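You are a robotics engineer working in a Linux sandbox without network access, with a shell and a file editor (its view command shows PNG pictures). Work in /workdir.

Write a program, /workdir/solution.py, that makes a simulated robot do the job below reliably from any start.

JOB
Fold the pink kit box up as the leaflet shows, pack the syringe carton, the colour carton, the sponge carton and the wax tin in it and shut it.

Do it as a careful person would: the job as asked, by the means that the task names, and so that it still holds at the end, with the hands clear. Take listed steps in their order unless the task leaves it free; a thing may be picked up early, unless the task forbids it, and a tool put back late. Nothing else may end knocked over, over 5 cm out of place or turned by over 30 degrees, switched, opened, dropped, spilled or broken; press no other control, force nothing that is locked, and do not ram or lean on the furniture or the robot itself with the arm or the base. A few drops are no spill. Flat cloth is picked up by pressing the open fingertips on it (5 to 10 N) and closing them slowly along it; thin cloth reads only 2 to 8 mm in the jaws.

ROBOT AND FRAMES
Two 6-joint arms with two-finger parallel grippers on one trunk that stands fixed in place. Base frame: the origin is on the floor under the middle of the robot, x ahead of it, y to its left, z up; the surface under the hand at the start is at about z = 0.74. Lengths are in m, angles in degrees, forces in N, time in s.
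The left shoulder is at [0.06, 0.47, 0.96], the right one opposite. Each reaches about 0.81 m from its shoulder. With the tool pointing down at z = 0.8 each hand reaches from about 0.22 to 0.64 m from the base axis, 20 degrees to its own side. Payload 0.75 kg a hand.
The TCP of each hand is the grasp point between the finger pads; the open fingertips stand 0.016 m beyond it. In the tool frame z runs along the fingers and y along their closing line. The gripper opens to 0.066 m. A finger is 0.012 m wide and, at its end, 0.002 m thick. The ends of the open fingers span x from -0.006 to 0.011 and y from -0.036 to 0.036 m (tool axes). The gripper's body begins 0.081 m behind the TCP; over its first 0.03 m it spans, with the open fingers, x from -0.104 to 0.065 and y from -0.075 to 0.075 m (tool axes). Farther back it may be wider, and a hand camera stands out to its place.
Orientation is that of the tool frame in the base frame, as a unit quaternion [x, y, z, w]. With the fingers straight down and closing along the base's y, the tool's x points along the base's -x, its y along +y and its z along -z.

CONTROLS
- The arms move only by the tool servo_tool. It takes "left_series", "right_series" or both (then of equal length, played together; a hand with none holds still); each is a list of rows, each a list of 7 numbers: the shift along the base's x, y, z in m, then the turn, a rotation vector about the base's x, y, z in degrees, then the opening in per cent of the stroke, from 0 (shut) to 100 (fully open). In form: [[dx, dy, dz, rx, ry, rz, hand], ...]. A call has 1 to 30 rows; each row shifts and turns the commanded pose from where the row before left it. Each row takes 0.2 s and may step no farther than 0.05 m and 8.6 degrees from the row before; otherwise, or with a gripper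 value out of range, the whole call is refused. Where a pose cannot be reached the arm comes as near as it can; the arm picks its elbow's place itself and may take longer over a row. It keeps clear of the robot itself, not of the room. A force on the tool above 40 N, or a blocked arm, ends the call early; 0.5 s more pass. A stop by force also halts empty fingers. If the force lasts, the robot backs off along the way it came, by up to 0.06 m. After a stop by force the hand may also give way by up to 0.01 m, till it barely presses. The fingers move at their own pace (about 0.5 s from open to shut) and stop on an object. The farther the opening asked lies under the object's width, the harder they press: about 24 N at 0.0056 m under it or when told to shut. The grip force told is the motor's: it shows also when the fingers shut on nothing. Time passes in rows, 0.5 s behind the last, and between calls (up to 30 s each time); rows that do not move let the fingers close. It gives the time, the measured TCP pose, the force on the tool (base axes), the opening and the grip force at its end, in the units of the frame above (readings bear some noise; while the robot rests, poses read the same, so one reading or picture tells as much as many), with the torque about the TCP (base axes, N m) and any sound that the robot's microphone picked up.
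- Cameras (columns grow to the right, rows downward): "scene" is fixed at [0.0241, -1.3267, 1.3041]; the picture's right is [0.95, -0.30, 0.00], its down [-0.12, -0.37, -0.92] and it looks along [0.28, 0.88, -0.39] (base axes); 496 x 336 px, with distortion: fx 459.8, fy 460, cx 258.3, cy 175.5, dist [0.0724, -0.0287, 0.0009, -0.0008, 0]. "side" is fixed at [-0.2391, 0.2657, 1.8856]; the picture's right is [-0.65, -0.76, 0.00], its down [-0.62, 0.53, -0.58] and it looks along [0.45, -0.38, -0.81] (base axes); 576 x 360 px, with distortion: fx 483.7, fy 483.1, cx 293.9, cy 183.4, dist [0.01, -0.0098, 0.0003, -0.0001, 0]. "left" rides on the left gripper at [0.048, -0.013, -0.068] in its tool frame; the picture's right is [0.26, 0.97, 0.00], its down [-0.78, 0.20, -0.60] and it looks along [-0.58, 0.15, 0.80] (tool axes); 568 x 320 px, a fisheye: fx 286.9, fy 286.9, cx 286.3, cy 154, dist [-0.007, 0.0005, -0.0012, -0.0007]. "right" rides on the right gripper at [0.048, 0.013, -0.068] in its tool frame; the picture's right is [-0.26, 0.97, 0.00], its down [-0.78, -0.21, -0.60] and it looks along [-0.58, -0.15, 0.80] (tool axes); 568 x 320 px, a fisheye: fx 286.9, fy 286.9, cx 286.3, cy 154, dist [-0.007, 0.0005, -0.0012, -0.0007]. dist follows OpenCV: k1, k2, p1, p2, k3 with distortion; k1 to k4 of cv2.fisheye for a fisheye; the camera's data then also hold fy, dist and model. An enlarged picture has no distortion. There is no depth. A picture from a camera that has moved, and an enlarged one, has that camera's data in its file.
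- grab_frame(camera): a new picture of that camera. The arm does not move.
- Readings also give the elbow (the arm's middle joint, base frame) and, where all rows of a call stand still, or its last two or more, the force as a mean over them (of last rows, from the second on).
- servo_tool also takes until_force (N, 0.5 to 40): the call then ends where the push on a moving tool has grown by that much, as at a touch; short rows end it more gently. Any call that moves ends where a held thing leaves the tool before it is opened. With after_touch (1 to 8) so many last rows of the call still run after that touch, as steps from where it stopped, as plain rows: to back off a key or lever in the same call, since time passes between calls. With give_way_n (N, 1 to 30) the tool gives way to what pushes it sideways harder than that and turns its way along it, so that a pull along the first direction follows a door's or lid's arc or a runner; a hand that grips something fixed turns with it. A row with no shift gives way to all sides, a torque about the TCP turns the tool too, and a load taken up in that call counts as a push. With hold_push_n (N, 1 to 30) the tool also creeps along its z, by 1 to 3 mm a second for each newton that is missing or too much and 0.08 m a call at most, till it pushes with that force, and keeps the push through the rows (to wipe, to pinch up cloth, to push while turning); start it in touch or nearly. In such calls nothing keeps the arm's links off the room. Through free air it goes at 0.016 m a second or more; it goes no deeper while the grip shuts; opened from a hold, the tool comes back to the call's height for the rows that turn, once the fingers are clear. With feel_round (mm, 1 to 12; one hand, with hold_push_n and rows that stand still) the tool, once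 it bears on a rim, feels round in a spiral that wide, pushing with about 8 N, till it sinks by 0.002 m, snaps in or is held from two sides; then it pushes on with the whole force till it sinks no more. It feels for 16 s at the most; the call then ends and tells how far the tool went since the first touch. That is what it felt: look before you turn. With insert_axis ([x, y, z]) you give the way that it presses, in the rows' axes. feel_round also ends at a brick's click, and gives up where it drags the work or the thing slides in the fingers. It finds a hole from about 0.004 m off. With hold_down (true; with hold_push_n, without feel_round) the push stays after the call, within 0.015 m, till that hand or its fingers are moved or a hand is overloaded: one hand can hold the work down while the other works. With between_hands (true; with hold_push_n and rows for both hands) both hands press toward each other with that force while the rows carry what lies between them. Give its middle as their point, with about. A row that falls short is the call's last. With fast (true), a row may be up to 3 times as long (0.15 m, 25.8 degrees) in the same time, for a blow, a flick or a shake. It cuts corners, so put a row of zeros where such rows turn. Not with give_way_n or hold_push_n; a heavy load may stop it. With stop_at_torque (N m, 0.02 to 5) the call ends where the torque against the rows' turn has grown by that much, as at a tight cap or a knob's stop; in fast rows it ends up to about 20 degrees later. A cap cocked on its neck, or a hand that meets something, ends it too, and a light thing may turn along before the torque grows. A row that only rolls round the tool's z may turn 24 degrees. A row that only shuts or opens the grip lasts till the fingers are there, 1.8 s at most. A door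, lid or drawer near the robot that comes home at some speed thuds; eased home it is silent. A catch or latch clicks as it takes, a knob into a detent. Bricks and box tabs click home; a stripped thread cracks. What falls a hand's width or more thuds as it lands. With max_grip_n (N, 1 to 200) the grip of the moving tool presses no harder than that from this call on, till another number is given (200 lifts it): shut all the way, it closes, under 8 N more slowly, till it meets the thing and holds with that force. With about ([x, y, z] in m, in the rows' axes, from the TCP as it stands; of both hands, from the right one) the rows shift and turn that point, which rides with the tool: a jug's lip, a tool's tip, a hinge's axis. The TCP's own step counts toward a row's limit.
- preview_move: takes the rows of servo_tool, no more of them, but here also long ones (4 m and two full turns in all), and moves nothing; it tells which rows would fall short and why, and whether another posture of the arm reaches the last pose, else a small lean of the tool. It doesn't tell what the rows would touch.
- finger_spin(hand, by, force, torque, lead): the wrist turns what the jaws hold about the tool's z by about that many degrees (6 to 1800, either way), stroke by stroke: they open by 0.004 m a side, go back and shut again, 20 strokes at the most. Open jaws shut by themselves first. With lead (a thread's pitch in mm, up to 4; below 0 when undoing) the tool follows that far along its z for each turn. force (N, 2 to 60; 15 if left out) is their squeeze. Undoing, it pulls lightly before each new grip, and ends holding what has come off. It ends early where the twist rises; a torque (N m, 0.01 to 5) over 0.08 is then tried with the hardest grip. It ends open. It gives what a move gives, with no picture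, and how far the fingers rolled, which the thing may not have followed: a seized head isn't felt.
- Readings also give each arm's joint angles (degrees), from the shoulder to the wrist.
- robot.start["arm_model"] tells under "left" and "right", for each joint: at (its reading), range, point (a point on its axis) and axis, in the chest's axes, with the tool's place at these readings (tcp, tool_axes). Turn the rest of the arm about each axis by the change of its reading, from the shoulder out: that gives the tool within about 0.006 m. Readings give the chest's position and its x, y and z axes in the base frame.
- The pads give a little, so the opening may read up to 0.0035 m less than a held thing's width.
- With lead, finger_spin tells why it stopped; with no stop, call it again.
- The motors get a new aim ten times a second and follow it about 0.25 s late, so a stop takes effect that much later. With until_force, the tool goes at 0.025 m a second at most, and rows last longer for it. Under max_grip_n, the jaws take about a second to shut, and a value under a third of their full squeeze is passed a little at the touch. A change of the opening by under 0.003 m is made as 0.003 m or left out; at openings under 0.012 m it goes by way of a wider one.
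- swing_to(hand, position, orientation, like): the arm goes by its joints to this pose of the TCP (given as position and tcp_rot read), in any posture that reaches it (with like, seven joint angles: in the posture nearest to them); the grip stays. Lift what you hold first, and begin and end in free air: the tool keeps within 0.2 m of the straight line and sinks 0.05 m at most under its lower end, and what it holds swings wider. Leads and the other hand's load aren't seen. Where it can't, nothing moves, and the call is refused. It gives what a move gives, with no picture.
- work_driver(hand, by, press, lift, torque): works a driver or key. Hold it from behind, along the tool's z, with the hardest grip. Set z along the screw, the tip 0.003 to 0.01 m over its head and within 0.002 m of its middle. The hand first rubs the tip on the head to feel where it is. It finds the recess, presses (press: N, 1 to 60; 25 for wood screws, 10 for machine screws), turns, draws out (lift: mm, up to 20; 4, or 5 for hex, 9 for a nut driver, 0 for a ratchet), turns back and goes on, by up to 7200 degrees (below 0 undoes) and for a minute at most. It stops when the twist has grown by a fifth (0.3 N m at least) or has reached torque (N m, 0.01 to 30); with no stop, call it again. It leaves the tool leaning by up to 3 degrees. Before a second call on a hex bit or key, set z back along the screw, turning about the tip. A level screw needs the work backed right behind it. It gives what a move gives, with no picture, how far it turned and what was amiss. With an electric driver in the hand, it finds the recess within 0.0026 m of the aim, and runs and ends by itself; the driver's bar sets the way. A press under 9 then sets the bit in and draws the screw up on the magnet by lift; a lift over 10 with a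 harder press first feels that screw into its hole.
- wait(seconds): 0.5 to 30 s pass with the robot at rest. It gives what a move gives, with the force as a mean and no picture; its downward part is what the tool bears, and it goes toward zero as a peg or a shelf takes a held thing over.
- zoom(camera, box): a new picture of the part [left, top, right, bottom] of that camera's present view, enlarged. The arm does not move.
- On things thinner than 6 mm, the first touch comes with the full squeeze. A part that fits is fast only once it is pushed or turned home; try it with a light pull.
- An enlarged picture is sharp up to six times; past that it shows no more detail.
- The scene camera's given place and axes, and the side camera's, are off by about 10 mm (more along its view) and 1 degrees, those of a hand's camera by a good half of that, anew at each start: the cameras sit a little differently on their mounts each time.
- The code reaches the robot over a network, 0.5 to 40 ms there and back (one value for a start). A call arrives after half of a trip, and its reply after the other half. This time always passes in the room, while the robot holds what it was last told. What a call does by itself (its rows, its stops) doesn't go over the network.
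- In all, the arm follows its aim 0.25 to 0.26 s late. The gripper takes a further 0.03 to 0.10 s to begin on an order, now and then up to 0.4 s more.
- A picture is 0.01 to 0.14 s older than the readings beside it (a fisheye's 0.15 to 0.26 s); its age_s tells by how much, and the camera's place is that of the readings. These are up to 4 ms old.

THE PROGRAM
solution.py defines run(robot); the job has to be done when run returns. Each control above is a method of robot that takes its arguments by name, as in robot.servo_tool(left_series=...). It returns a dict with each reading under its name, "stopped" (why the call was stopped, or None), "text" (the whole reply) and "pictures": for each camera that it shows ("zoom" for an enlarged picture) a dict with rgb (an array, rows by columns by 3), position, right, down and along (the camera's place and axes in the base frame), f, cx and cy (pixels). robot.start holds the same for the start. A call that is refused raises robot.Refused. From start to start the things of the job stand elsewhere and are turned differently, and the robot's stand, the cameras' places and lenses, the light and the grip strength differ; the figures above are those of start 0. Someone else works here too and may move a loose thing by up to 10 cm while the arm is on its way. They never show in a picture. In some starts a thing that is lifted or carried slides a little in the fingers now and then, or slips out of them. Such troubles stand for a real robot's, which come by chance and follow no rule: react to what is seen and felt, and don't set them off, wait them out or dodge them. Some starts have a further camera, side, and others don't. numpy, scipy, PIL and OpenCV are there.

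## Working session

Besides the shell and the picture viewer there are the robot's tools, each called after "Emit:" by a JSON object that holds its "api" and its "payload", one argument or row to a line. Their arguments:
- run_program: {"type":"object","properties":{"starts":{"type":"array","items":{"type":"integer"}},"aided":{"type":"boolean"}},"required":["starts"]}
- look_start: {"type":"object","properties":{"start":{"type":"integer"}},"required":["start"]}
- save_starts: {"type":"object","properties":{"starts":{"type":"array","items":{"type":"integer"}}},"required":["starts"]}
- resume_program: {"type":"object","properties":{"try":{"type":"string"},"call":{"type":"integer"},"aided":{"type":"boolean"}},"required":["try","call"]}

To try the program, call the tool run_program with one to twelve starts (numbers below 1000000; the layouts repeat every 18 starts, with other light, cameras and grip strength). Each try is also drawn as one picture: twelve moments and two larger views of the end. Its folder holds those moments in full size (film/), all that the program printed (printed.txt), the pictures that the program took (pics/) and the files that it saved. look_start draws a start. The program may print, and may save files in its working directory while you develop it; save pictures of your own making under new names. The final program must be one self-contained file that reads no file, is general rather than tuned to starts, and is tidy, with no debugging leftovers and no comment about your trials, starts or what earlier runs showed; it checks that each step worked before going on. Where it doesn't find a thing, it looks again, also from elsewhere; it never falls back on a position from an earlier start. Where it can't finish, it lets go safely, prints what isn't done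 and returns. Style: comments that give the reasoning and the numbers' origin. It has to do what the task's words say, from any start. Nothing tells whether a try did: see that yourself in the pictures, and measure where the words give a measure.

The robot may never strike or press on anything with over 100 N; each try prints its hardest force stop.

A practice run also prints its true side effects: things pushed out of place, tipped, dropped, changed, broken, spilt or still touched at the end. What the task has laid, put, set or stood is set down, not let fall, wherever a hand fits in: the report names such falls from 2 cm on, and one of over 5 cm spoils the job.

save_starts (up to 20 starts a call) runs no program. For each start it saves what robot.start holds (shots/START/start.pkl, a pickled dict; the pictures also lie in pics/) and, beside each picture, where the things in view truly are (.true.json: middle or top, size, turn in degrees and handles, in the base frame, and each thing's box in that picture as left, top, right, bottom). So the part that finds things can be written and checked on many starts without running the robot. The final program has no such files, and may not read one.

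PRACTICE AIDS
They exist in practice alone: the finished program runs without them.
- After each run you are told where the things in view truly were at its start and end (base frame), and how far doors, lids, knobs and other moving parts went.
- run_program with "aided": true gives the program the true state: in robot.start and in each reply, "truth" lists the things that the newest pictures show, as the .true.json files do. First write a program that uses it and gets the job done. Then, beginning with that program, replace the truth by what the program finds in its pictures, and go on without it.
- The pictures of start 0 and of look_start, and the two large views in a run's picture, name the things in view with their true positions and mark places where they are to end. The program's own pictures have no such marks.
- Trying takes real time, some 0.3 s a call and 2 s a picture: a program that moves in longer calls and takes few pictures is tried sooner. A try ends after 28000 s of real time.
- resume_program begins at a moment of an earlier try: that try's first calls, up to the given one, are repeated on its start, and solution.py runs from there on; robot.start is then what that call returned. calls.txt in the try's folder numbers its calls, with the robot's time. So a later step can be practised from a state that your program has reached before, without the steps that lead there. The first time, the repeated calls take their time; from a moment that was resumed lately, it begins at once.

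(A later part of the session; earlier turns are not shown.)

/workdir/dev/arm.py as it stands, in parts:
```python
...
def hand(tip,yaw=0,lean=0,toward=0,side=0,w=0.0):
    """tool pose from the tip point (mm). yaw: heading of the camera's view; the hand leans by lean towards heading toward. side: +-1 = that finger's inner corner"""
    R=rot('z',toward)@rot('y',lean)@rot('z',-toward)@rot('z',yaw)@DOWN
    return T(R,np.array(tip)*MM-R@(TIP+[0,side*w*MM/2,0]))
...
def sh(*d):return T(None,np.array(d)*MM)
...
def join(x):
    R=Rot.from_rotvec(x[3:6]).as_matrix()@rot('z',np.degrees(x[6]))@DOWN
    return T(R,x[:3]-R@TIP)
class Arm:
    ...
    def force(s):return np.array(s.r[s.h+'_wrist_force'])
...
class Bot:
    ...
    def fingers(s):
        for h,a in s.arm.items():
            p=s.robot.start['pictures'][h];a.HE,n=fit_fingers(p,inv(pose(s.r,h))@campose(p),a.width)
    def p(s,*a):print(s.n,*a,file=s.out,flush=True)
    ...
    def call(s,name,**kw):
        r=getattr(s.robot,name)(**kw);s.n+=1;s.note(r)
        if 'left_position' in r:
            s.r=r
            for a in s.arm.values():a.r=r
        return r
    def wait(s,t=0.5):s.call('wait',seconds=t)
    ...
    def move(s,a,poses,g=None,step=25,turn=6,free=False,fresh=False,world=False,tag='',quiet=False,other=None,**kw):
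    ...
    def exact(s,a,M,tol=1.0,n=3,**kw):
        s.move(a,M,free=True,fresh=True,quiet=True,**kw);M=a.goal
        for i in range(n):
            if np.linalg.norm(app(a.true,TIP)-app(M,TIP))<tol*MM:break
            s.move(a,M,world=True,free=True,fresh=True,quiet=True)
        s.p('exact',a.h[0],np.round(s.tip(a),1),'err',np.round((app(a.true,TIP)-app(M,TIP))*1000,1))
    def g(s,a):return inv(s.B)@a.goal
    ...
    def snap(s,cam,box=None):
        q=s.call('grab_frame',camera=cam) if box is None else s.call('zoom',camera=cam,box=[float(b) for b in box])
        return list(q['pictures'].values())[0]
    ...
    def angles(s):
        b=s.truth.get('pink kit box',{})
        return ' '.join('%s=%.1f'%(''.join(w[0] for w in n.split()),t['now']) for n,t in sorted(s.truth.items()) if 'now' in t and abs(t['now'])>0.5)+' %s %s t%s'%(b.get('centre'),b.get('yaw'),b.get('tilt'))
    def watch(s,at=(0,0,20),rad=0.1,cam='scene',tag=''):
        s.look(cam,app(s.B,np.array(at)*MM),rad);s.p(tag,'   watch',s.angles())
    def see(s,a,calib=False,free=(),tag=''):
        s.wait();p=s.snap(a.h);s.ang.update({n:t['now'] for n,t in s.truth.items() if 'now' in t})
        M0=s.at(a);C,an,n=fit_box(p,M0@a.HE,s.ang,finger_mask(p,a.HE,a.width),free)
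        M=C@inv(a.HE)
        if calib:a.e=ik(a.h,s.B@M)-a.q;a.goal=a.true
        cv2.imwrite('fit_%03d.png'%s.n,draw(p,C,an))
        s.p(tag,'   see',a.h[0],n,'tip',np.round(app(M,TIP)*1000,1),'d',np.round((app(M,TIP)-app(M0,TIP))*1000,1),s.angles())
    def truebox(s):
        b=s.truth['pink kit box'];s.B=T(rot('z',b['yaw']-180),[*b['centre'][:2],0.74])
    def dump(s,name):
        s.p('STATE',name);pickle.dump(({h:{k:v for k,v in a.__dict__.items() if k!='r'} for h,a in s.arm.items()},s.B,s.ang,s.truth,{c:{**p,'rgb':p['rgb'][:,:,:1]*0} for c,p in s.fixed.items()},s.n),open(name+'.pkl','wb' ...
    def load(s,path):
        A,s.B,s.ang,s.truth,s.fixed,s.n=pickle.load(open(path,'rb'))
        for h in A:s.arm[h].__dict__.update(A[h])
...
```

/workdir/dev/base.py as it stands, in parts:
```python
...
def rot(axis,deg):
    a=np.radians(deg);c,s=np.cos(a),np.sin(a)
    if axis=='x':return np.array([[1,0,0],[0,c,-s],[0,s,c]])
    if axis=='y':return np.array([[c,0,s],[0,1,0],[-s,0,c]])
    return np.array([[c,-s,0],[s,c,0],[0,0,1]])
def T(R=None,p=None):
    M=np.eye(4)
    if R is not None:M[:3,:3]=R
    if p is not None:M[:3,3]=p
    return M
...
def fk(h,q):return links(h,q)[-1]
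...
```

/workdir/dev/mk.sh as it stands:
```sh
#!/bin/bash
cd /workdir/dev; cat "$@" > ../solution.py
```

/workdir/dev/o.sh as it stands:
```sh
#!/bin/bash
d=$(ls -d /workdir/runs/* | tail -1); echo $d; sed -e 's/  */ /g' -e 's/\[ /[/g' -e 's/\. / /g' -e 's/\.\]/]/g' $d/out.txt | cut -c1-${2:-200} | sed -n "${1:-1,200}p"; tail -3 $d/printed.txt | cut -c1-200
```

```bash
cd /workdir; dev/o.sh; cat > dev/t7.py <<'E'
import sys;sys.path.insert(0,'/workdir/dev')
from base import *
np.set_printoptions(suppress=True,precision=2,linewidth=200)
def jac(h,q):
    M=fk(h,q);J=[]
    for i in range(6):
        N=fk(h,q+np.eye(6)[i]*1e-3);J.append(np.r_[N[:3,3]-M[:3,3],Rot.from_matrix(N[:3,:3]@M[:3,:3].T).as_rotvec()]/np.radians(1e-3))
    return np.array(J).T
log,e=pickle.load(open('/workdir/runs/015_start4/log.pkl','rb'))
print(log[0][2])
for tag,c,q,W,tip in log:
    print(tag[0],' '.join('%5.2f'%x for x in c-q),'|',' '.join('%5.2f'%x for x in -jac('right',q).T@W),'|',' '.join('%.0f'%x for x in W[:3]),'|',' '.join('%.1f'%x for x in tip-[-60,-340,0]))
E
python3 dev/t7.py
```

```text
/workdir/runs/015_start4
2 r tip [-1.9 -251.2 112.2] err [-1.9 -1.2 2.2] F [0 0 0] w 65.9 G 0.0 
4 see r 140 tip [2.7 -251.3 115.3] d [4.7 0.1 3.2] None None tNone
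6 r tip [-64.3 -337.6 32.6] err [-4.3 2.4 2.6] F [0 0 1] w 0.0 G 23.4 
10 exact r [-60.7 -340.1 10.3] err [-0.7 -0 0.3]
47 r tip [-56.2 -339.2 1.3] err [3.8 0.8 11.3] F [-1 -1 3] w 0.4 G 0.9 stopped in row 5 (right hand): the force on the tool passed its limit at 52 N (the readings are from after the stop); the command
[  -3.62   14.32  144.83   48.08   26.82 -130.49]
f  0.24 -0.09 -0.25 -0.54  0.16  0.11 |  0.07 -0.17 -0.06  0.02  0.02 -0.01 | 0 -0 -1 | -0.2 6.6 10.6
f -0.47 -0.11 -0.12 -0.23 -0.03  0.18 | -0.16 -0.48 -0.49  0.05 -0.06 -0.01 | -1 1 -2 | 2.9 -3.2 10.8
f  0.17  0.03 -0.19 -0.68  0.17  0.32 |  0.09 -0.48 -0.66  0.14 -0.04  0.01 | -1 -1 -1 | 2.9 0.6 11.4
f  0.24  0.92 -0.19 -1.10  0.14  0.89 | -0.17  0.01  0.02 -0.05 -0.12 -0.02 | 0 1 0 | 2.8 0.9 10.9
f -0.02  0.10 -0.13  0.23 -0.04  0.21 | -0.08 -0.72 -0.47  0.09  0.02  0.02 | -0 0 -3 | 5.5 0.8 16.1
f  0.12  1.00 -0.15 -0.55  0.09  0.70 | -0.04  0.16  0.19 -0.01 -0.00  0.03 | 0 0 0 | 6.3 0.9 15.7
f  0.09  0.87  0.27 -0.16  0.17  0.38 |  0.15  0.01 -0.00  0.04  0.03  0.00 | 0 -1 0 | 0.3 0.2 13.6
f  0.07  0.76 -0.16 -0.21  0.18 -0.12 |  0.06  0.14 -0.01  0.04 -0.00  0.00 | -0 -0 1 | 13.9 0.6 16.6
f  0.09  0.80  0.11 -0.15  0.37  0.59 |  0.22 -0.16 -0.18  0.07  0.13 -0.02 | -0 -1 -0 | 8.0 -0.1 14.9
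f  0.01  0.73  0.11 -0.23  0.24  0.07 |  0.18  0.31  0.10 -0.03 -0.01 -0.03 | -0 -1 1 | 9.1 2.5 15.5
f  0.01  0.75  0.11  0.19 -0.05 -0.36 |  0.05  0.16  0.21 -0.07  0.06 -0.03 | 0 0 0 | 4.5 -1.2 14.2
f  0.08  0.83  0.02  0.49 -0.15 -0.09 |  0.04  0.18 -0.03  0.04 -0.02  0.04 | -0 -0 1 | 5.1 0.3 15.0
f -0.01  0.79  0.05 -0.21  0.53 -0.14 |  0.14  0.00  0.13  0.01  0.16 -0.01 | 0 -0 -0 | 3.6 3.5 15.8
f -0.02  0.76  0.08 -0.11 -0.07  0.03 | -0.12  0.38  0.25 -0.08 -0.10 -0.00 | 0 0 1 | 10.5 -2.2 14.0
f -0.06  0.72  0.09  0.36 -0.07 -0.25 | -0.07 -0.37 -0.61  0.13 -0.10  0.03 | -1 0 -1 | 5.6 0.9 14.6
f -0.01  0.70  0.14  0.55 -0.00 -0.53 | -0.01 -0.04 -0.07  0.03  0.03  0.02 | -0 0 -0 | 5.8 0.3 14.5
f  0.06  0.73  0.21  0.53 -0.21 -0.85 |  0.04  0.01 -0.58  0.10 -0.18 -0.01 | -2 -0 1 | 6.2 0.5 14.9
f -0.08  0.77  0.14  0.09  0.14  0.48 | -0.14  0.18  0.19 -0.01 -0.05  0.05 | 0 0 0 | 7.0 0.9 14.9
p  0.06  0.00 -0.07 -0.38  0.04  0.28 |  0.16  0.64 -0.10  0.04 -0.14 -0.00 | -1 -1 3 | 3.8 0.8 1.3
p  0.62  0.04 -0.06 -0.10  0.14  0.03 |  0.44  0.29 -0.65  0.22 -0.04  0.02 | -2 -2 3 | 3.8 0.9 1.3
p  1.23  0.05 -0.08 -0.20  0.29  0.06 |  1.48  2.33 -0.21  0.36  0.07 -0.01 | -4 -7 12 | 4.0 1.0 1.2
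p -0.14  0.08 -0.10 -0.13  0.25  0.18 |  0.15  0.45 -0.27  0.12 -0.12  0.04 | -1 -1 3 | 3.8 0.9 1.3
p -0.67 -0.01  0.03  0.24  0.13 -0.34 | -0.29  0.15 -0.25 -0.00 -0.32  0.02 | -1 1 1 | 4.0 0.0 1.1
p -0.71 -0.03  0.06  0.17  0.14 -0.28 | -0.14  0.27  0.03 -0.03 -0.15  0.02 | -0 0 1 | 5.2 -2.8 1.1
p  0.61 -0.00  0.03  0.09  0.26 -0.18 |  1.41  1.25  0.41  0.21  0.53 -0.02 | -1 -6 6 | 5.3 -2.7 1.1
p  0.62  0.43 -0.07 -0.38  0.45  0.06 |  1.55  2.12  0.29  0.29  0.32  0.00 | -2 -7 10 | 5.6 -2.7 1.0
p  0.64  0.81 -0.04 -0.35  0.41  0.29 |  1.37  3.21  0.41  0.19 -0.06 -0.02 | -3 -6 15 | 5.6 -2.7 0.9
p  0.60  0.00 -0.05 -0.33  0.43  0.16 |  1.07  1.44 -0.57  0.28 -0.01 -0.05 | -3 -5 9 | 5.6 -2.6 1.0
p  0.55 -0.35 -0.12 -0.44  0.56  0.14 |  1.32  1.41 -0.79  0.39  0.06 -0.04 | -4 -6 9 | 5.6 -2.6 1.1
p -0.04 -0.47 -0.16 -0.48  0.51 -0.21 |  0.19 -0.04  0.16 -0.03  0.11 -0.04 | 0 -1 -0 | 5.7 0.2 2.4
p -0.01  0.31 -0.10 -0.33  0.33  0.15 | -0.08  0.12  0.00  0.04 -0.07  0.04 | -0 0 1 | 5.3 0.3 2.3
p  0.04  0.10  0.14 -0.70  0.47  0.48 |  0.37  1.29  1.23 -0.10  0.23  0.02 | 2 -1 4 | 3.9 0.1 1.1
p -0.02  0.10  0.56 -0.52  0.52  0.08 |  0.08  1.57  1.76 -0.30  0.13  0.01 | 3 0 4 | 3.7 0.1 1.0
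p -0.03  0.10 -0.19 -0.02  0.33 -0.12 |  0.01  0.00 -0.32  0.06 -0.08  0.01 | -1 -0 1 | 3.3 0.1 1.1
p -0.13  0.09 -0.46 -0.47  0.51 -0.12 |  0.26 -0.01 -0.23  0.10  0.06  0.00 | -1 -1 0 | 5.5 0.5 1.4
p -0.06  0.13 -0.37 -0.24  0.28  0.10 | -0.22  0.20 -0.06 -0.04 -0.21  0.00 | -0 1 1 | 9.2 0.6 2.6
p -0.09  0.08  0.12 -0.69  0.56  0.44 |  0.18  0.22  0.10  0.04  0.08  0.03 | -0 -1 1 | 7.3 0.4 1.7
p -0.17  0.03  0.12 -0.05  0.28  0.39 |  0.14 -0.01  0.20  0.05  0.17  0.03 | 0 -1 -0 | 6.3 1.6 1.7
p -0.12  0.03 -0.02 -0.41  0.57  0.44 |  0.13  0.11  0.15  0.06  0.09  0.06 | 0 -1 0 | 7.2 1.7 1.7
p -0.15  0.05 -0.25 -1.75  0.63  1.07 | -0.21  0.28  0.25 -0.11 -0.12 -0.02 | 0 1 1 | 5.4 1.6 1.3
p -0.25  0.05  0.04 -0.08  0.21 -0.41 | -0.23  0.02 -0.14 -0.07 -0.18 -0.04 | -0 1 0 | 3.8 0.6 1.2
p -0.25  0.05  0.05 -0.64  0.15 -0.14 |  0.09  0.50  0.81 -0.16  0.19 -0.03 | 2 0 1 | 3.6 0.6 1.2
p -0.34  0.06  0.05  0.25  0.45 -0.29 | -0.01  0.33  0.22  0.03 -0.05  0.06 | 0 -0 1 | 4.9 0.8 1.2
p -0.25  0.06 -0.00  0.30  0.49 -0.41 |  0.28 -0.08  0.14  0.05  0.29  0.00 | 0 -1 -1 | 2.7 2.0 1.6
p -0.23  0.11 -0.00  0.02  0.64  0.03 |  0.04  0.36  0.40 -0.07  0.06  0.01 | 1 0 1 | 1.9 3.7 2.5
p -0.22  0.02 -0.01 -0.59 -0.01  0.57 | -0.04  0.05 -0.03 -0.09 -0.08 -0.06 | -0 0 0 | 4.2 2.4 1.7
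p -0.09  0.02 -0.11 -1.10 -0.21  1.04 |  0.33  1.33 -0.41  0.11 -0.43 -0.02 | -2 -2 8 | 5.4 1.0 1.2
p -0.21  0.07 -0.12 -0.86 -0.78  0.70 | -0.93  1.58 -0.46 -0.24 -1.33 -0.07 | -2 3 9 | 5.4 1.0 1.2
p -0.32  0.12 -0.11 -0.56  0.63  0.30 |  0.26  1.15 -0.08  0.08 -0.24  0.01 | -2 -1 6 | 5.2 1.1 1.3
p -0.39  0.06 -0.06 -0.18  0.63  0.07 | -0.22  0.44  0.48 -0.15 -0.10 -0.00 | 1 1 1 | 4.8 1.0 1.0
p -0.27  0.02 -0.07 -0.47  0.56 -0.07 | -0.05  0.38  0.49 -0.06  0.00  0.03 | 1 0 1 | 4.8 1.0 1.0
p -0.26  0.02 -0.11 -0.73  0.60  0.20 |  0.01  0.45  0.54 -0.11  0.04 -0.01 | 1 0 1 | 5.0 1.1 1.0
p -0.32  0.04 -0.08 -0.38  0.58 -0.73 | -0.12  0.31  0.27 -0.11 -0.07 -0.03 | 0 1 1 | 4.8 1.1 1.0
p -0.30  0.05 -0.06 -0.21  0.46 -0.04 |  0.03  0.20  0.33 -0.07  0.09 -0.02 | 1 0 0 | 4.5 1.1 1.1
p -0.29  0.02 -0.01  0.09  0.41 -0.24 | -0.28  0.35  0.05 -0.02 -0.22  0.05 | -0 1 2 | 4.3 0.9 1.0
```

```bash
cd /workdir/dev; cat > e10.py <<'E'
def main(b):
    b.load('/workdir/runs/014_start4/s2.pkl');R,L=b.R,b.L
    H=lambda u,z,l=10:hand((u,-35,z),90,l,180,1,66)
    def W(t=''):b.snap('right');b.p(t,b.angles()[:60],np.round(b.tip(R,1),1),np.round(b.tip(L),1),np.round(L.force))
    b.move(L,sh(-3,-8,-4)@b.g(L),step=3);W()
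    b.move(R,H(-134,-2),step=3);W()
    for a in(4,8,12,20,30,45,60):
        b.move(R,H(-91.6-8-32*np.cos(np.radians(a)),43*np.sin(np.radians(a))-2),step=2);W(a)
    b.dump('s3')
    b.move(R,H(-160,25),step=5);W('rel');b.wait(2);W('rel')
E
./mk.sh base.py vis.py arm.py e10.py
```

```text
(no output)
```

Emit:
{"api": "resume_program", "payload": {
  "try": "014_start4",
  "call": 32,
  "aided": true
}}

```text
start 4: the program ran to its end; ended at 50 s after 22 calls; force stops 0; side effects: kit box is still touched; picture: runs/016_start4/film.png
truly, at the start (base frame, m): pink kit box middle [0.4, -0.085, 0.741], turned 175.0 degrees; syringe carton middle [0.437, 0.173, 0.749], turned -162.0 degrees; pink kit box inside top [0.4, -0.087, 0.743], turned 175.0 degrees; colour carton middle [0.324, 0.275, 0.749], turned -94.0 degrees; sponge carton middle [0.541, 0.097, 0.749], turned -90.0 degrees; wax tin middle [0.625, 0.196, 0.749], turned 97.0 degrees; pink kit box right side middle [0.285, -0.075, 0.741], turned to 0.0 degrees (shut 90.0, open 0.0); pink kit box right back ear middle [0.277, -0.174, 0.741], turned to 0.0 degrees (shut 90.0, open 0.0); pink kit box back wall middle [0.391, -0.185, 0.741], turned to -0.0 degrees (shut 90.0, open 0.0); pink kit box front wall middle [0.409, 0.014, 0.741], turned to -0.0 degrees (shut 90.0, open 0.0); pink kit box right front ear middle [0.295, 0.027, 0.741], turned to -0.0 degrees (shut 90.0, open 0.0); pink kit box wall top middle [0.412, 0.041, 0.741], turned to -0.0 degrees (shut 90.0, open 0.0); pink kit box left side middle [0.515, -0.096, 0.741], turned to 0.0 degrees (shut 90.0, open 0.0); pink kit box inner wall middle [0.414, 0.068, 0.741], turned to 0.0 degrees (shut 90.0, open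 0.0); pink kit box right lid wing middle [0.278, -0.274, 0.741], turned to 0.0 degrees (shut 90.0, open 0.0); pink kit box lid middle [0.383, -0.28, 0.741], turned to 0.0 degrees (shut 90.0, open 0.0)
truly, at the end (base frame, m): pink kit box middle [0.4, -0.092, 0.741], turned 178.0 degrees; syringe carton middle [0.437, 0.173, 0.749], turned -162.0 degrees; pink kit box inside top [0.4, -0.094, 0.743], turned 178.0 degrees; colour carton middle [0.324, 0.275, 0.749], turned -94.0 degrees; sponge carton middle [0.541, 0.097, 0.749], turned -90.0 degrees; wax tin middle [0.625, 0.196, 0.749], turned 97.0 degrees; pink kit box front wall middle [0.404, 0.008, 0.742], turned to 0.0 degrees (shut 90.0, open 0.0); pink kit box right side middle [0.285, -0.087, 0.742], turned to 0.1 degrees (shut 90.0, open 0.0); pink kit box wall top middle [0.406, 0.035, 0.742], turned to -0.0 degrees (shut 90.0, open 0.0); pink kit box right back ear middle [0.281, -0.187, 0.742], turned to 0.0 degrees (shut 90.0, open 0.0); pink kit box inner wall middle [0.407, 0.062, 0.742], turned to -0.0 degrees (shut 90.0, open 0.0); pink kit box right front ear middle [0.29, 0.015, 0.742], turned to 0.0 degrees (shut 90.0, open 0.0); pink kit box left front ear middle [0.519, 0.005, 0.742], turned to 0.0 degrees (shut 90.0, open 0.0); pink kit box left side middle [0.515, -0.097, 0.742], turned to 0.0 degrees (shut 90.0, open 0.0); pink kit box back wall middle [0.396, -0.192, 0.741], turned to -0.0 degrees (shut 90.0, open 0.0); pink kit box right lid wing middle [0.287, -0.285, 0.742], turned to 0.0 degrees (shut 90.0, open 0.0)
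truly, parts that move: pink kit box right side turns from 90 (shut) to 0 (open) degrees: 0 at the start, 0 to 2.8 on the way, 0.1 at the end; pink kit box right back ear turns from 90 (shut) to 0 (open) degrees: 0 at the start, 0 to 0 on the way, 0 at the end; pink kit box back wall turns from 90 (shut) to 0 (open) degrees: -0 at the start, -0 to -0 on the way, -0 at the end; pink kit box front wall turns from 90 (shut) to 0 (open) degrees: -0 at the start, -0 to -0 on the way, 0 at the end; pink kit box right front ear turns from 90 (shut) to 0 (open) degrees: -0 at the start, -0 to -0 on the way, 0 at the end; pink kit box wall top turns from 90 (shut) to 0 (open) degrees: -0 at the start, -0 to -0 on the way, -0 at the end; pink kit box left side turns from 90 (shut) to 0 (open) degrees: 0 at the start, 0 to 0 on the way, 0 at the end; pink kit box inner wall turns from 90 (shut) to 0 (open) degrees: 0 at the start, 0 to 0 on the way, -0 at the end
```

```bash
cd /workdir; dev/o.sh
```

```text
/workdir/runs/016_start4
33 l tip [-9.6 54.8 6.4] err [16.5 3.4 14.4] F [-2 7 13] w 0.0 G 23.5 
34 [0.397, -0.09, 0.741] 176.0 t0 [-147.2 -37 -0.8] [-9.6 54.8 6.4] [-2 7 13]
35 r tip [-114.5 -36.1 4.6] err [-13 -1.1 0.8] F [-8 -7 11] w 65.9 G 0.5 
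36 [0.397, -0.091, 0.741] 176.0 t0 [-147 -37 -0.7] [-9.5 54.6 6.4] [-1 6 13]
37 r tip [-110.5 -37.2 5.3] err [-11.5 -2.2 -1.4] F [-6 -4 -1] w 65.9 G 0.1 
38 4 rs=0.9 [0.399, -0.091, 0.742] 177.0 t0 [-143.1 -37.8 0.2] [-8.5 54.2 6.8] [1 4 11]
39 r tip [-110 -37.7 5.7] err [-11.2 -2.7 -4.1] F [-6 -1 -2] w 65.9 G 0.1 
40 8 rs=1.5 [0.399, -0.091, 0.742] 177.0 t0 [-142.6 -38.4 0.6] [-8.2 54 6.8] [1 3 11]
41 r tip [-109.3 -38.5 6.8] err [-10.9 -3.5 -5.8] F [-5 -2 -3] w 65.9 G 0.8 
42 12 rs=2.8 [0.4, -0.092, 0.742] 177.0 t0 [-141.8 -39.1 1.7] [-8.1 53.9 6.8] [1 3 11]
43 r tip [-104.9 -36.9 15.2] err [-7.8 -1.9 -3.2] F [-1 0 -2] w 65.9 G 0.1 
44 20 [0.4, -0.092, 0.741] 178.0 t0 [-137.5 -37.3 10 ] [-7.9 53.6 6.7] [0 4 11]
45 r tip [-95.3 -37.1 23.6] err [-0.5 -2.1 -1.6] F [-0 1 -2] w 65.9 G 0.0 
46 30 [0.4, -0.092, 0.741] 178.0 t0 [-127.8 -37.1 18.2] [-7.9 53.6 6.7] [0 5 12]
47 r tip [-90.1 -36.3 32.5] err [-0.3 -1.3 -1.6] F [-0 1 -1] w 65.9 G 0.0 
48 45 [0.4, -0.092, 0.741] 178.0 t0 [-122.5 -36.4 27 ] [-7.9 53.4 6.6] [0 5 11]
49 r tip [-84.4 -35.6 40.1] err [-1.3 -0.6 -0.9] F [-0 0 -2] w 65.9 G 0.1 
50 60 [0.4, -0.092, 0.741] 178.0 t0 [-116.9 -35.7 34.5] [-7.9 53.4 6.6] [0 5 11]
50 STATE s3
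51 r tip [-125.7 -34.5 30.7] err [1.8 0.5 -0 ] F [1 2 -1] w 65.9 G 0.1 
52 rel [0.4, -0.092, 0.741] 178.0 t0 [-158.1 -34.8 24.9] [-7.9 53.3 6.6] [1 6 12]
54 rel [0.4, -0.092, 0.741] 178.0 t0 [-158.3 -35 25.1] [-7.9 53.3 6.6] [1 5 11]
```

```bash
cd /workdir/dev; cat > e10.py <<'E'
def main(b):
    b.load('/workdir/runs/014_start4/s2.pkl');R,L=b.R,b.L
    H=lambda u,z,l=10:hand((u,-35,z),90,l,180,1,66)
    def W(t=''):b.snap('right');b.p(t,b.angles()[:60],np.round(b.tip(R,1),1),np.round(R.force@b.B[:3,:3],1),np.round(L.force))
    b.move(L,sh(-6,-8,-7)@b.g(L),step=3);W()
    b.move(R,H(-126,0),step=3);W()
    for a in(6,12,16,20,24,28,32,36,42,50,60):
        b.move(R,H(-91.6-8-24*np.cos(np.radians(a)),43*np.sin(np.radians(a))-2),step=2,quiet=True);W(a)
    b.dump('s3')
    b.move(R,H(-160,25),step=5);W('rel');b.wait(2);W('rel')
E
./mk.sh base.py vis.py arm.py e10.py
```

```text
(no output)
```

Emit:
{"api": "resume_program", "payload": {
  "try": "014_start4",
  "call": 32,
  "aided": true
}}

```text
start 4: the program ran to its end; ended at 54 s after 30 calls; force stops 0; side effects: kit box is still touched; picture: runs/017_start4/film.png
truly, at the start (base frame, m): pink kit box middle [0.4, -0.085, 0.741], turned 175.0 degrees; syringe carton middle [0.437, 0.173, 0.749], turned -162.0 degrees; pink kit box inside top [0.4, -0.087, 0.743], turned 175.0 degrees; colour carton middle [0.324, 0.275, 0.749], turned -94.0 degrees; sponge carton middle [0.541, 0.097, 0.749], turned -90.0 degrees; wax tin middle [0.625, 0.196, 0.749], turned 97.0 degrees; pink kit box right side middle [0.285, -0.075, 0.741], turned to 0.0 degrees (shut 90.0, open 0.0); pink kit box right back ear middle [0.277, -0.174, 0.741], turned to 0.0 degrees (shut 90.0, open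 0.0); pink kit box back wall middle [0.391, -0.185, 0.741], turned to -0.0 degrees (shut 90.0, open 0.0); pink kit box front wall middle [0.409, 0.014, 0.741], turned to -0.0 degrees (shut 90.0, open 0.0); pink kit box right front ear middle [0.295, 0.027, 0.741], turned to -0.0 degrees (shut 90.0, open 0.0); pink kit box wall top middle [0.412, 0.041, 0.741], turned to -0.0 degrees (shut 90.0, open 0.0); pink kit box left side middle [0.515, -0.096, 0.741], turned to 0.0 degrees (shut 90.0, open 0.0); pink kit box inner wall middle [0.414, 0.068, 0.741], turned to 0.0 degrees (shut 90.0, open 0.0); pink kit box right lid wing middle [0.278, -0.274, 0.741], turned to 0.0 degrees (shut 90.0, open 0.0); pink kit box lid middle [0.383, -0.28, 0.741], turned to 0.0 degrees (shut 90.0, open 0.0)
truly, at the end (base frame, m): pink kit box middle [0.404, -0.091, 0.741], turned 179.0 degrees; syringe carton middle [0.437, 0.173, 0.749], turned -162.0 degrees; pink kit box inside top [0.404, -0.093, 0.743], turned 179.0 degrees; colour carton middle [0.324, 0.275, 0.749], turned -94.0 degrees; sponge carton middle [0.541, 0.097, 0.749], turned -90.0 degrees; wax tin middle [0.625, 0.196, 0.749], turned 97.0 degrees; pink kit box front wall middle [0.406, 0.009, 0.742], turned to 0.1 degrees (shut 90.0, open 0.0); pink kit box right side middle [0.289, -0.089, 0.741], turned to 0.0 degrees (shut 90.0, open 0.0); pink kit box wall top middle [0.407, 0.036, 0.742], turned to -0.0 degrees (shut 90.0, open 0.0); pink kit box right back ear middle [0.287, -0.188, 0.742], turned to 0.0 degrees (shut 90.0, open 0.0); pink kit box inner wall middle [0.407, 0.062, 0.742], turned to -0.0 degrees (shut 90.0, open 0.0); pink kit box right front ear middle [0.291, 0.014, 0.742], turned to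 0.0 degrees (shut 90.0, open 0.0); pink kit box left front ear middle [0.521, 0.009, 0.742], turned to 0.1 degrees (shut 90.0, open 0.0); pink kit box left side middle [0.519, -0.094, 0.742], turned to 0.0 degrees (shut 90.0, open 0.0); pink kit box back wall middle [0.402, -0.191, 0.741], turned to -0.0 degrees (shut 90.0, open 0.0); pink kit box right lid wing middle [0.295, -0.287, 0.742], turned to 0.0 degrees (shut 90.0, open 0.0)
truly, parts that move: pink kit box right side turns from 90 (shut) to 0 (open) degrees: 0 at the start, 0 to 9.7 on the way, 0 at the end; pink kit box right back ear turns from 90 (shut) to 0 (open) degrees: 0 at the start, 0 to 0 on the way, 0 at the end; pink kit box back wall turns from 90 (shut) to 0 (open) degrees: -0 at the start, -0.1 to -0 on the way, -0 at the end; pink kit box front wall turns from 90 (shut) to 0 (open) degrees: -0 at the start, -0 to 0.1 on the way, 0.1 at the end; pink kit box right front ear turns from 90 (shut) to 0 (open) degrees: -0 at the start, -0 to -0 on the way, 0 at the end; pink kit box wall top turns from 90 (shut) to 0 (open) degrees: -0 at the start, -0 to -0 on the way, -0 at the end; pink kit box left side turns from 90 (shut) to 0 (open) degrees: 0 at the start, 0 to 0 on the way, 0 at the end; pink kit box inner wall turns from 90 (shut) to 0 (open) degrees: 0 at the start, 0 to 0 on the way, -0 at the end
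```

```bash
cd /workdir; dev/o.sh
```

```text
/workdir/runs/017_start4
33 l tip [-9.8 55.4 6.7] err [19.3 4 17.7] F [-2 7 15] w 0.0 G 23.4 
34 [0.397, -0.09, 0.741] 177.0 t0 [-147.1 -37 -0.7] [-2.9 -4.8 8.5] [-2 8 15]
35 r tip [-113.1 -35.1 4.3] err [-19.6 -0.1 -1.5] F [-11 -9 13] w 65.9 G 0.1 
36 [0.397, -0.09, 0.741] 177.0 t0 [-145.6 -36.4 -0.8] [-10.8 -9.1 12.7] [-1 8 16]
38 6 rs=0.6 [0.402, -0.091, 0.742] 178.0 t0 [-138.7 -39.4 -0.1] [-7.7 -5.6 -1.2] [3 5 11]
40 12 rs=1.7 [0.403, -0.091, 0.742] 178.0 t0 [-138.2 -39.9 1.1] [-7.7 -3.2 -2.3] [2 4 12]
42 16 rs=3.7 [0.403, -0.091, 0.742] 178.0 t0 [-137.7 -40.2 2.6] [-7.1 -2.7 -2.7] [3 3 11]
44 20 rs=6.2 [0.403, -0.091, 0.742] 178.0 t0 [-137.3 -40.3 4.6] [-6.6 -3.2 -3.9] [3 4 12]
46 24 rs=9.7 [0.403, -0.091, 0.742] 178.0 t0 [-136.8 -40.5 7.6] [-6.6 -2.7 -5.1] [2 5 10]
48 28 [0.404, -0.091, 0.741] 179.0 t0 [-122.3 -37.6 16.1] [0.4 -0.3 -1 ] [2 4 12]
50 32 [0.404, -0.091, 0.741] 179.0 t0 [-120.5 -37.3 19 ] [0 -0.3 -1.1] [2 4 12]
52 36 [0.404, -0.091, 0.741] 179.0 t0 [-119.9 -36.4 21.8] [0.4 -0.6 -3 ] [1 5 12]
54 42 [0.404, -0.091, 0.741] 179.0 t0 [-118.6 -36.4 25.1] [-0.2 -0.2 -1.7] [1 5 13]
56 50 [0.404, -0.091, 0.741] 179.0 t0 [-115.4 -36.3 29.5] [0.6 0.2 -1 ] [1 5 13]
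58 60 [0.404, -0.091, 0.741] 179.0 t0 [-112.7 -35.6 33.6] [0.8 -0.6 -0.8] [1 6 14]
58 STATE s3
59 r tip [-126.3 -34.9 29.8] err [1.2 0.1 -0.9] F [1 2 -1] w 65.9 G 0.0 
60 rel [0.404, -0.091, 0.741] 179.0 t0 [-158.7 -35.1 23.9] [1.2 2.4 -1.3] [2 5 12]
62 rel [0.404, -0.091, 0.741] 179.0 t0 [-158.9 -35.2 24.1] [1 1.4 -0.7] [2 6 12]
```

```bash
cd /workdir/dev
cat > e12.py <<'E'
def main(b):
    b.fingers();b.B=T(rot('z',-5.09),[0.4002,-0.0854,0.74]);R,L=b.R,b.L
    b.move(L,hand((-30,200,120),-90,15,90),free=True);b.see(L,True)
    b.move(R,hand((0,-150,120),90,25,-90),free=True);b.see(R,True)
    b.move(R,hand((0,30,30),90,30,-90),g=0,free=True)
    b.exact(R,hand((0,30,9),90,30,-90),2)
    dn=[0,0,-1]
    def W(t=''):b.snap('left');b.p(t,b.angles()[:70],np.round(b.tip(L,-1),1),np.round(L.force@b.B[:3,:3],1),np.round(b.tip(R),1),np.round(R.force@b.B[:3,:3]))
    try:
        r=b.call('servo_tool',right_series=[[0,0,0,0,0,0,0]]*8,hold_push_n=10,insert_axis=dn,hold_down=True);b.p(r['text'][:400])
    except Exception as e:
        b.p('REFUSED',e)
        r=b.call('servo_tool',right_series=[[0,0,0,0,0,0,0]]*8,hold_push_n=10,hold_down=True);b.p(r['text'][:400])
    W()
    H=lambda v,z,l=15:hand((0,v,z),-90+90,l,90,1,66)
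    b.move(L,H(182,40),free=True);b.see(L)
    b.exact(L,H(182,8));b.see(L)
    b.dump('s1')
    def W(t=''):b.snap('left');b.p(t,b.angles()[:70],np.round(b.tip(L,1),1),np.round(L.force@b.B[:3,:3],1),np.round(b.tip(R),1),np.round(R.force@b.B[:3,:3]))
    b.move(L,H(181,-1),step=3,quiet=True);W()
    b.move(L,H(166,-1),step=3,quiet=True);W()
    for a in(3,6,10,15,20,25,30,40):
        b.move(L,H(76.6+88*np.cos(np.radians(a)),90*np.sin(np.radians(a))-1),step=3,quiet=True);W(a)
    b.dump('s2')
    b.move(L,H(190,15),step=5);W('rel');b.wait(2);W('rel')
E
./mk.sh base.py vis.py arm.py e12.py
```

```text
(no output)
```

Emit:
{"api": "run_program", "payload": {
  "starts": [4],
  "aided": true
}}

```text
start 4: the program ran to its end; ended at 54 s after 54 calls; force stops 0; side effects: kit box is still touched; picture: runs/018_start4/film.png
truly, at the start (base frame, m): pink kit box middle [0.4, -0.085, 0.741], turned 175.0 degrees; syringe carton middle [0.437, 0.173, 0.749], turned -162.0 degrees; pink kit box inside top [0.4, -0.087, 0.743], turned 175.0 degrees; colour carton middle [0.324, 0.275, 0.749], turned -94.0 degrees; sponge carton middle [0.541, 0.097, 0.749], turned -90.0 degrees; wax tin middle [0.625, 0.196, 0.749], turned 97.0 degrees; pink kit box right side middle [0.285, -0.075, 0.741], turned to 0.0 degrees (shut 90.0, open 0.0); pink kit box right back ear middle [0.277, -0.174, 0.741], turned to 0.0 degrees (shut 90.0, open 0.0); pink kit box back wall middle [0.391, -0.185, 0.741], turned to -0.0 degrees (shut 90.0, open 0.0); pink kit box front wall middle [0.409, 0.014, 0.741], turned to -0.0 degrees (shut 90.0, open 0.0); pink kit box right front ear middle [0.295, 0.027, 0.741], turned to -0.0 degrees (shut 90.0, open 0.0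); pink kit box wall top middle [0.412, 0.041, 0.741], turned to -0.0 degrees (shut 90.0, open 0.0); pink kit box left side middle [0.515, -0.096, 0.741], turned to 0.0 degrees (shut 90.0, open 0.0); pink kit box inner wall middle [0.414, 0.068, 0.741], turned to 0.0 degrees (shut 90.0, open 0.0); pink kit box right lid wing middle [0.278, -0.274, 0.741], turned to 0.0 degrees (shut 90.0, open 0.0); pink kit box lid middle [0.383, -0.28, 0.741], turned to 0.0 degrees (shut 90.0, open 0.0)
truly, at the end (base frame, m): pink kit box middle [0.405, -0.081, 0.741], turned 174.0 degrees; syringe carton middle [0.437, 0.173, 0.749], turned -162.0 degrees; pink kit box inside top [0.405, -0.083, 0.743], turned 174.0 degrees; colour carton middle [0.324, 0.275, 0.749], turned -94.0 degrees; sponge carton middle [0.541, 0.097, 0.749], turned -90.0 degrees; wax tin middle [0.625, 0.196, 0.749], turned 97.0 degrees; pink kit box inner wall middle [0.422, 0.071, 0.742], turned to -0.0 degrees (shut 90.0, open 0.0); pink kit box wall top middle [0.419, 0.045, 0.742], turned to -0.3 degrees (shut 90.0, open 0.0); pink kit box front wall middle [0.416, 0.018, 0.742], turned to 0.2 degrees (shut 90.0, open 0.0); pink kit box left side middle [0.52, -0.094, 0.742], turned to 0.0 degrees (shut 90.0, open 0.0); pink kit box right side middle [0.291, -0.069, 0.742], turned to 0.0 degrees (shut 90.0, open 0.0); pink kit box back wall middle [0.395, -0.181, 0.741], turned to 0.0 degrees (shut 90.0, open 0.0); pink kit box right front ear middle [0.302, 0.033, 0.742], turned to 0.0 degrees (shut 90.0, open 0.0); pink kit box left front ear middle [0.531, 0.008, 0.742], turned to 0.0 degrees (shut 90.0, open 0.0); pink kit box left back ear middle [0.509, -0.193, 0.742], turned to 0.0 degrees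 (shut 90.0, open 0.0); pink kit box right back ear middle [0.28, -0.168, 0.742], turned to 0.0 degrees (shut 90.0, open 0.0)
truly, parts that move: pink kit box right side turns from 90 (shut) to 0 (open) degrees: 0 at the start, 0 to 0 on the way, 0 at the end; pink kit box right back ear turns from 90 (shut) to 0 (open) degrees: 0 at the start, 0 to 0 on the way, 0 at the end; pink kit box back wall turns from 90 (shut) to 0 (open) degrees: -0 at the start, -0 to -0 on the way, 0 at the end; pink kit box front wall turns from 90 (shut) to 0 (open) degrees: -0 at the start, -0 to 10.4 on the way, 0.2 at the end; pink kit box right front ear turns from 90 (shut) to 0 (open) degrees: -0 at the start, -0 to -0 on the way, 0 at the end; pink kit box wall top turns from 90 (shut) to 0 (open) degrees: -0 at the start, -0.3 to 8.5 on the way, -0.3 at the end; pink kit box left side turns from 90 (shut) to 0 (open) degrees: 0 at the start, 0 to 0 on the way, 0 at the end; pink kit box inner wall turns from 90 (shut) to 0 (open) degrees: 0 at the start, 0 to 7.5 on the way, -0 at the end
```

```bash
cd /workdir; dev/o.sh 1,100 330
```

```text
/workdir/runs/018_start4
2 l tip [-33.6 202.5 115 ] err [-3.6 2.5 -5 ] F [-1 0 1] w 65.9 G 0.1 
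4 see l 449 tip [-33.4 200.8 117 ] d [0.3 -1.8 2.2] [0.4, -0.085, 0.741] 175.0 t0
6 r tip [-2.5 -150 120.9] err [-2.5 -0 0.9] F [0 0 1] w 65.9 G 0.0 
8 see r 301 tip [-4.7 -150 117.9] d [-2.3 0 -2.9] [0.4, -0.085, 0.741] 175.0 t0
10 r tip [-3.5 25.9 24.2] err [-3.5 -4.1 -5.8] F [-1 -2 0] w 0.0 G 23.6 
16 exact r [-1 29.8 8.3] err [-1 -0.1 -0.7]
17 time_s: 22.7
left_position: [0.3833, 0.1199, 0.8689]
left_tcp_rot: [0.731, 0.67, -0.108, 0.072]
left_wrist_force: [-0.1, -0.1, 0.8]
left_mean force: [-0.05, 0.1, 0.41]
left_moment: [0.04, 0.03, 0.0]
left_gripper_width: 0.0659
left_grip_force: 0.1
left_joint angles: [41.8, 26.1, 0.0, 92.0, 15.8, 55.8, -61.5]
left_elbow: [0.1982, 0.346, 1.2029]
right_position: [0.4124, -0.059, 0.765]
right_tcp_rot: 
18 [0.403, -0.081, 0.741] 175.0 t0 [-68.1 198.5 117.1] [-0.1 -0.1 0.8] [2.7 36.4 6 ] [-4 -5 12]
20 l tip [-0.9 152.2 45.6] err [-0.9 2.1 -2.9] F [-2 2 1] w 65.9 G 0.1 
22 see l 101 tip [-3.6 148 46 ] d [-2.8 -4 0.2] [0.403, -0.081, 0.741] 175.0 t0
28 exact l [0.3 149.9 17.1] err [0.3 -0.3 0.5]
30 see l 103 tip [-2.6 145.5 17.6] d [-3 -4.3 0.3] [0.404, -0.08, 0.741] 175.0 t0
30 STATE s1
32 [0.404, -0.08, 0.741] 175.0 t0 [-0.5 181.2 0.3] [-3.1 3.8 3.4] [3.4 37.5 5.9] [-2 -4 10]
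34 [0.404, -0.08, 0.741] 175.0 t0 [1.5 178.9 0.3] [-9.5 12.2 11.6] [3.9 38 6 ] [-2 -4 11]
36 3 fw=1.5 [0.405, -0.081, 0.741] 174.0 t0 [4.1 177.4 2.8] [-3 8 -1.2] [4.9 37.3 6 ] [-0 -5 10]
38 6 fw=2.4 wt=0.8 [0.405, -0.081, 0.741] 174.0 t0 [4.6 177.4 5.4] [-1.9 8.3 -1.1] [5.2 37.1 6 ] [-1 -5 11]
40 10 fw=3.1 iw=1.0 wt=1.4 [0.405, -0.081, 0.741] 174.0 t0 [4.7 177.3 7.3] [-0.7 5.6 -1.8] [5.2 37.1 6 ] [-2 -6 11]
42 15 fw=5.6 iw=3.3 wt=3.9 [0.405, -0.081, 0.741] 174.0 t0 [4.5 176.6 15.8] [-0.8 6.6 -2.2] [5.3 37.1 6 ] [-2 -6 10]
44 20 fw=7.9 iw=5.5 wt=6.3 [0.405, -0.082, 0.741] 174.0 t0 [4.7 174.6 23.4] [-1.8 7.5 -1.3] [5.3 37.1 6 ] [-2 -5 12]
46 25 fw=10.4 iw=7.5 wt=8.5 [0.405, -0.082, 0.741] 174.0 t0 [4.9 172.2 30.8] [-1.1 5.6 -0.5] [5.4 37 6 ] [-2 -4 11]
48 30 [0.405, -0.082, 0.741] 174.0 t0 [-2.4 151.6 41.8] [0.1 -0.8 -1.3] [5.4 37.1 6 ] [-2 -5 10]
50 40 [0.405, -0.082, 0.741] 174.0 t0 [0.3 145 54.3] [-0.4 2 0.2] [5.5 37.1 6 ] [-1 -5 11]
50 STATE s2
51 l tip [2.1 156.9 25.5] err [2.1 -1.2 2 ] F [3 -2 -1] w 65.9 G 0.0 
52 rel [0.405, -0.081, 0.741] 174.0 t0 [2.1 188.7 16.9] [3.1 -2.2 -1.3] [5.5 37.2 6 ] [-2 -5 11]
54 rel [0.405, -0.081, 0.741] 174.0 t0 [2.1 189 17.1] [2.7 -2.6 -1.5] [5.5 37.3 6 ] [-2 -4 10]
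```

```bash
cd /workdir/dev; cat > e13.py <<'E'
def main(b):
    b.load('/workdir/runs/018_start4/s1.pkl');R,L=b.R,b.L
    b.B=b.B@sh(3,4.3,0)
    H=lambda v,z,l=15:hand((-110,v,z),0,l,90,1,66)
    b.move(L,[hand((0,182,40),0,15,90,1,66),H(138,40)],free=True);b.see(L)
    b.exact(L,H(137,7));b.see(L)
    def W(t=''):b.snap('left');b.p(t,b.angles()[:70],np.round(b.tip(L,1),1),np.round(L.force@b.B[:3,:3],1))
    b.move(L,H(136,-1),step=3,quiet=True);W()
    b.move(L,H(121,0),step=3,quiet=True);W()
    for a in(5,10,15,20,25,30,35,40,50,60):
        b.move(L,H(73.3+45*np.cos(np.radians(a)),(47+a/8)*np.sin(np.radians(a))-1),step=3,quiet=True);W(a)
    b.dump('s2')
    b.move(L,[H(110,62),H(150,62)],step=3);W('rel');b.wait(2);W('rel')
E
./mk.sh base.py vis.py arm.py e13.py
```

```text
(no output)
```

Emit:
{"api": "resume_program", "payload": {
  "try": "018_start4",
  "call": 30,
  "aided": true
}}

```text
start 4: the program ran to its end; ended at 65 s after 38 calls; force stops 0; side effects: kit box is still touched; picture: runs/019_start4/film.png
truly, at the start (base frame, m): pink kit box middle [0.4, -0.085, 0.741], turned 175.0 degrees; syringe carton middle [0.437, 0.173, 0.749], turned -162.0 degrees; pink kit box inside top [0.4, -0.087, 0.743], turned 175.0 degrees; colour carton middle [0.324, 0.275, 0.749], turned -94.0 degrees; sponge carton middle [0.541, 0.097, 0.749], turned -90.0 degrees; wax tin middle [0.625, 0.196, 0.749], turned 97.0 degrees; pink kit box right side middle [0.285, -0.075, 0.741], turned to 0.0 degrees (shut 90.0, open 0.0); pink kit box right back ear middle [0.277, -0.174, 0.741], turned to 0.0 degrees (shut 90.0, open 0.0); pink kit box back wall middle [0.391, -0.185, 0.741], turned to -0.0 degrees (shut 90.0, open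 0.0); pink kit box front wall middle [0.409, 0.014, 0.741], turned to -0.0 degrees (shut 90.0, open 0.0); pink kit box right front ear middle [0.295, 0.027, 0.741], turned to -0.0 degrees (shut 90.0, open 0.0); pink kit box wall top middle [0.412, 0.041, 0.741], turned to -0.0 degrees (shut 90.0, open 0.0); pink kit box left side middle [0.515, -0.096, 0.741], turned to 0.0 degrees (shut 90.0, open 0.0); pink kit box inner wall middle [0.414, 0.068, 0.741], turned to 0.0 degrees (shut 90.0, open 0.0); pink kit box right lid wing middle [0.278, -0.274, 0.741], turned to 0.0 degrees (shut 90.0, open 0.0); pink kit box lid middle [0.383, -0.28, 0.741], turned to 0.0 degrees (shut 90.0, open 0.0)
truly, at the end (base frame, m): pink kit box middle [0.409, -0.083, 0.741], turned 178.0 degrees; syringe carton middle [0.437, 0.173, 0.749], turned -162.0 degrees; pink kit box inside top [0.409, -0.084, 0.743], turned 178.0 degrees; colour carton middle [0.324, 0.275, 0.749], turned -94.0 degrees; sponge carton middle [0.541, 0.097, 0.749], turned -90.0 degrees; wax tin middle [0.625, 0.196, 0.749], turned 97.0 degrees; pink kit box front wall middle [0.412, 0.018, 0.742], turned to 0.0 degrees (shut 90.0, open 0.0); pink kit box right front ear middle [0.297, 0.023, 0.746], turned to 7.9 degrees (shut 90.0, open 0.0); pink kit box wall top middle [0.413, 0.044, 0.742], turned to -0.0 degrees (shut 90.0, open 0.0); pink kit box left side middle [0.525, -0.086, 0.742], turned to 0.0 degrees (shut 90.0, open 0.0); pink kit box right side middle [0.294, -0.079, 0.742], turned to 1.0 degrees (shut 90.0, open 0.0); pink kit box back wall middle [0.407, -0.183, 0.742], turned to 0.0 degrees (shut 90.0, open 0.0); pink kit box inner wall middle [0.414, 0.071, 0.742], turned to -0.0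 degrees (shut 90.0, open 0.0); pink kit box left front ear middle [0.527, 0.016, 0.742], turned to 0.0 degrees (shut 90.0, open 0.0); pink kit box left back ear middle [0.521, -0.186, 0.742], turned to 0.0 degrees (shut 90.0, open 0.0); pink kit box right back ear middle [0.292, -0.179, 0.742], turned to 0.0 degrees (shut 90.0, open 0.0)
truly, parts that move: pink kit box right side turns from 90 (shut) to 0 (open) degrees: 0 at the start, 0 to 1 on the way, 1 at the end; pink kit box right back ear turns from 90 (shut) to 0 (open) degrees: 0 at the start, 0 to 0 on the way, 0 at the end; pink kit box back wall turns from 90 (shut) to 0 (open) degrees: -0 at the start, -0 to -0 on the way, 0 at the end; pink kit box front wall turns from 90 (shut) to 0 (open) degrees: -0 at the start, -0 to -0 on the way, 0 at the end; pink kit box right front ear turns from 90 (shut) to 0 (open) degrees: -0 at the start, -0 to 27.4 on the way, 7.9 at the end; pink kit box wall top turns from 90 (shut) to 0 (open) degrees: -0 at the start, -0 to -0 on the way, -0 at the end; pink kit box left side turns from 90 (shut) to 0 (open) degrees: 0 at the start, 0 to 0 on the way, 0 at the end; pink kit box inner wall turns from 90 (shut) to 0 (open) degrees: 0 at the start, 0 to 0 on the way, -0 at the end
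```

```bash
cd /workdir; dev/o.sh 1,100 330
```

```text
/workdir/runs/019_start4
32 l tip [-109 102.8 51 ] err [1 -3.4 2.4] F [2 -3 -0] w 65.9 G 0.0 
34 see l 275 tip [-108.5 102.4 50.4] d [0.6 -0.4 -0.7] [0.404, -0.08, 0.741] 175.0 t0
38 exact l [-110.1 104.3 15.9] err [-0.2 -0.8 0.3]
40 see l 228 tip [-109.7 103.7 15.4] d [0.5 -0.5 -0.5] [0.404, -0.08, 0.741] 175.0 t0
42 [0.404, -0.08, 0.741] 175.0 t0 [-110.3 135.9 0.5] [-0.9 2.1 1.5]
44 [0.404, -0.08, 0.741] 175.0 t0 [-108.7 132.9 0.6] [-6.3 11.1 10.1]
46 5 rfe=0.7 [0.406, -0.081, 0.741] 176.0 t0 [-109.3 128.9 1.1] [-2.2 5.7 0.9]
48 10 rfe=1.7 [0.406, -0.081, 0.741] 176.0 t0 [-109.4 128.3 1.7] [-0.9 4.5 -1.3]
50 15 rfe=5.0 [0.407, -0.081, 0.741] 176.0 t0 [-109.6 127.9 5.6] [-3 4.5 -1.7]
52 20 rfe=9.2 [0.407, -0.081, 0.741] 177.0 t0 [-109.5 127 10 ] [-1.6 5.4 -2.2]
54 25 rfe=13.0 [0.408, -0.082, 0.741] 177.0 t0 [-109.6 124.5 14.1] [-3.3 5 -1.2]
56 30 rfe=17.3 [0.408, -0.082, 0.741] 177.0 t0 [-109.9 123.1 18.1] [-1.1 6.4 -1.3]
58 35 rfe=22.2 [0.408, -0.083, 0.741] 178.0 t0 [-110 120.8 22.9] [-1.5 5.9 0.5]
60 40 rfe=27.4 rs=0.8 [0.409, -0.083, 0.741] 178.0 t0 [-109.5 117.5 28.3] [-1.9 6.4 1.3]
62 50 rfe=7.9 rs=1.0 [0.409, -0.083, 0.741] 178.0 t0 [-109.6 104.2 38.2] [-0.4 -0.5 -1.4]
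64 60 rfe=7.9 rs=1.0 [0.409, -0.083, 0.741] 178.0 t0 [-109.3 99 44.2] [-1.4 2.2 0.9]
64 STATE s2
65 l tip [-108.6 119.4 72.4] err [1.4 1.3 1.9] F [2 -1 -1] w 65.9 G 0.0 
66 rel rfe=7.9 rs=1.0 [0.409, -0.083, 0.741] 178.0 t0 [-108.6 151.3 63.9] [1.5 -1.2 -1.3]
68 rel rfe=7.9 rs=1.0 [0.409, -0.083, 0.741] 178.0 t0 [-109.1 151.9 64.2] [1.7 -2.4 -1.4]
```

```bash
cd /workdir/dev; cat > e14.py <<'E'
def main(b):
    b.load('/workdir/runs/019_start4/s2.pkl');R,L=b.R,b.L
    b.watch();b.truebox()
    H=lambda v,z,l=42:hand((-115,v,z),0,l,90,1,66)
    def W(t=''):b.snap('left');b.p(t,b.angles()[:70],np.round(b.tip(L,1),1),np.round(L.force@b.B[:3,:3],1))
    b.move(L,[H(145,40),H(140,12)],free=True)
    b.exact(L,H(139,3));W()
    b.move(L,H(126,3),step=3,quiet=True);W()
    for a in(30,45,60,90,105,120,135):
        r=42;s,c=np.sin(np.radians(a)),np.cos(np.radians(a))
        b.move(L,[H(73.3+r*np.cos(np.radians(x))+2,r*np.sin(np.radians(x))) for x in (a-15,a)],step=5,quiet=True);W(a)
        b.move(L,[H(73.3+r*np.cos(np.radians(x))+2,r*np.sin(np.radians(x))) for x in (a-15,a-30,max(a-48,0)) if x>=0],step=5,quiet=True);W('  rel')
    b.wait(5);W('5s');b.wait(25);W('30s');b.wait(30);W('60s')
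    b.dump('s2')
E
./mk.sh base.py vis.py arm.py e14.py
```

```text
(no output)
```

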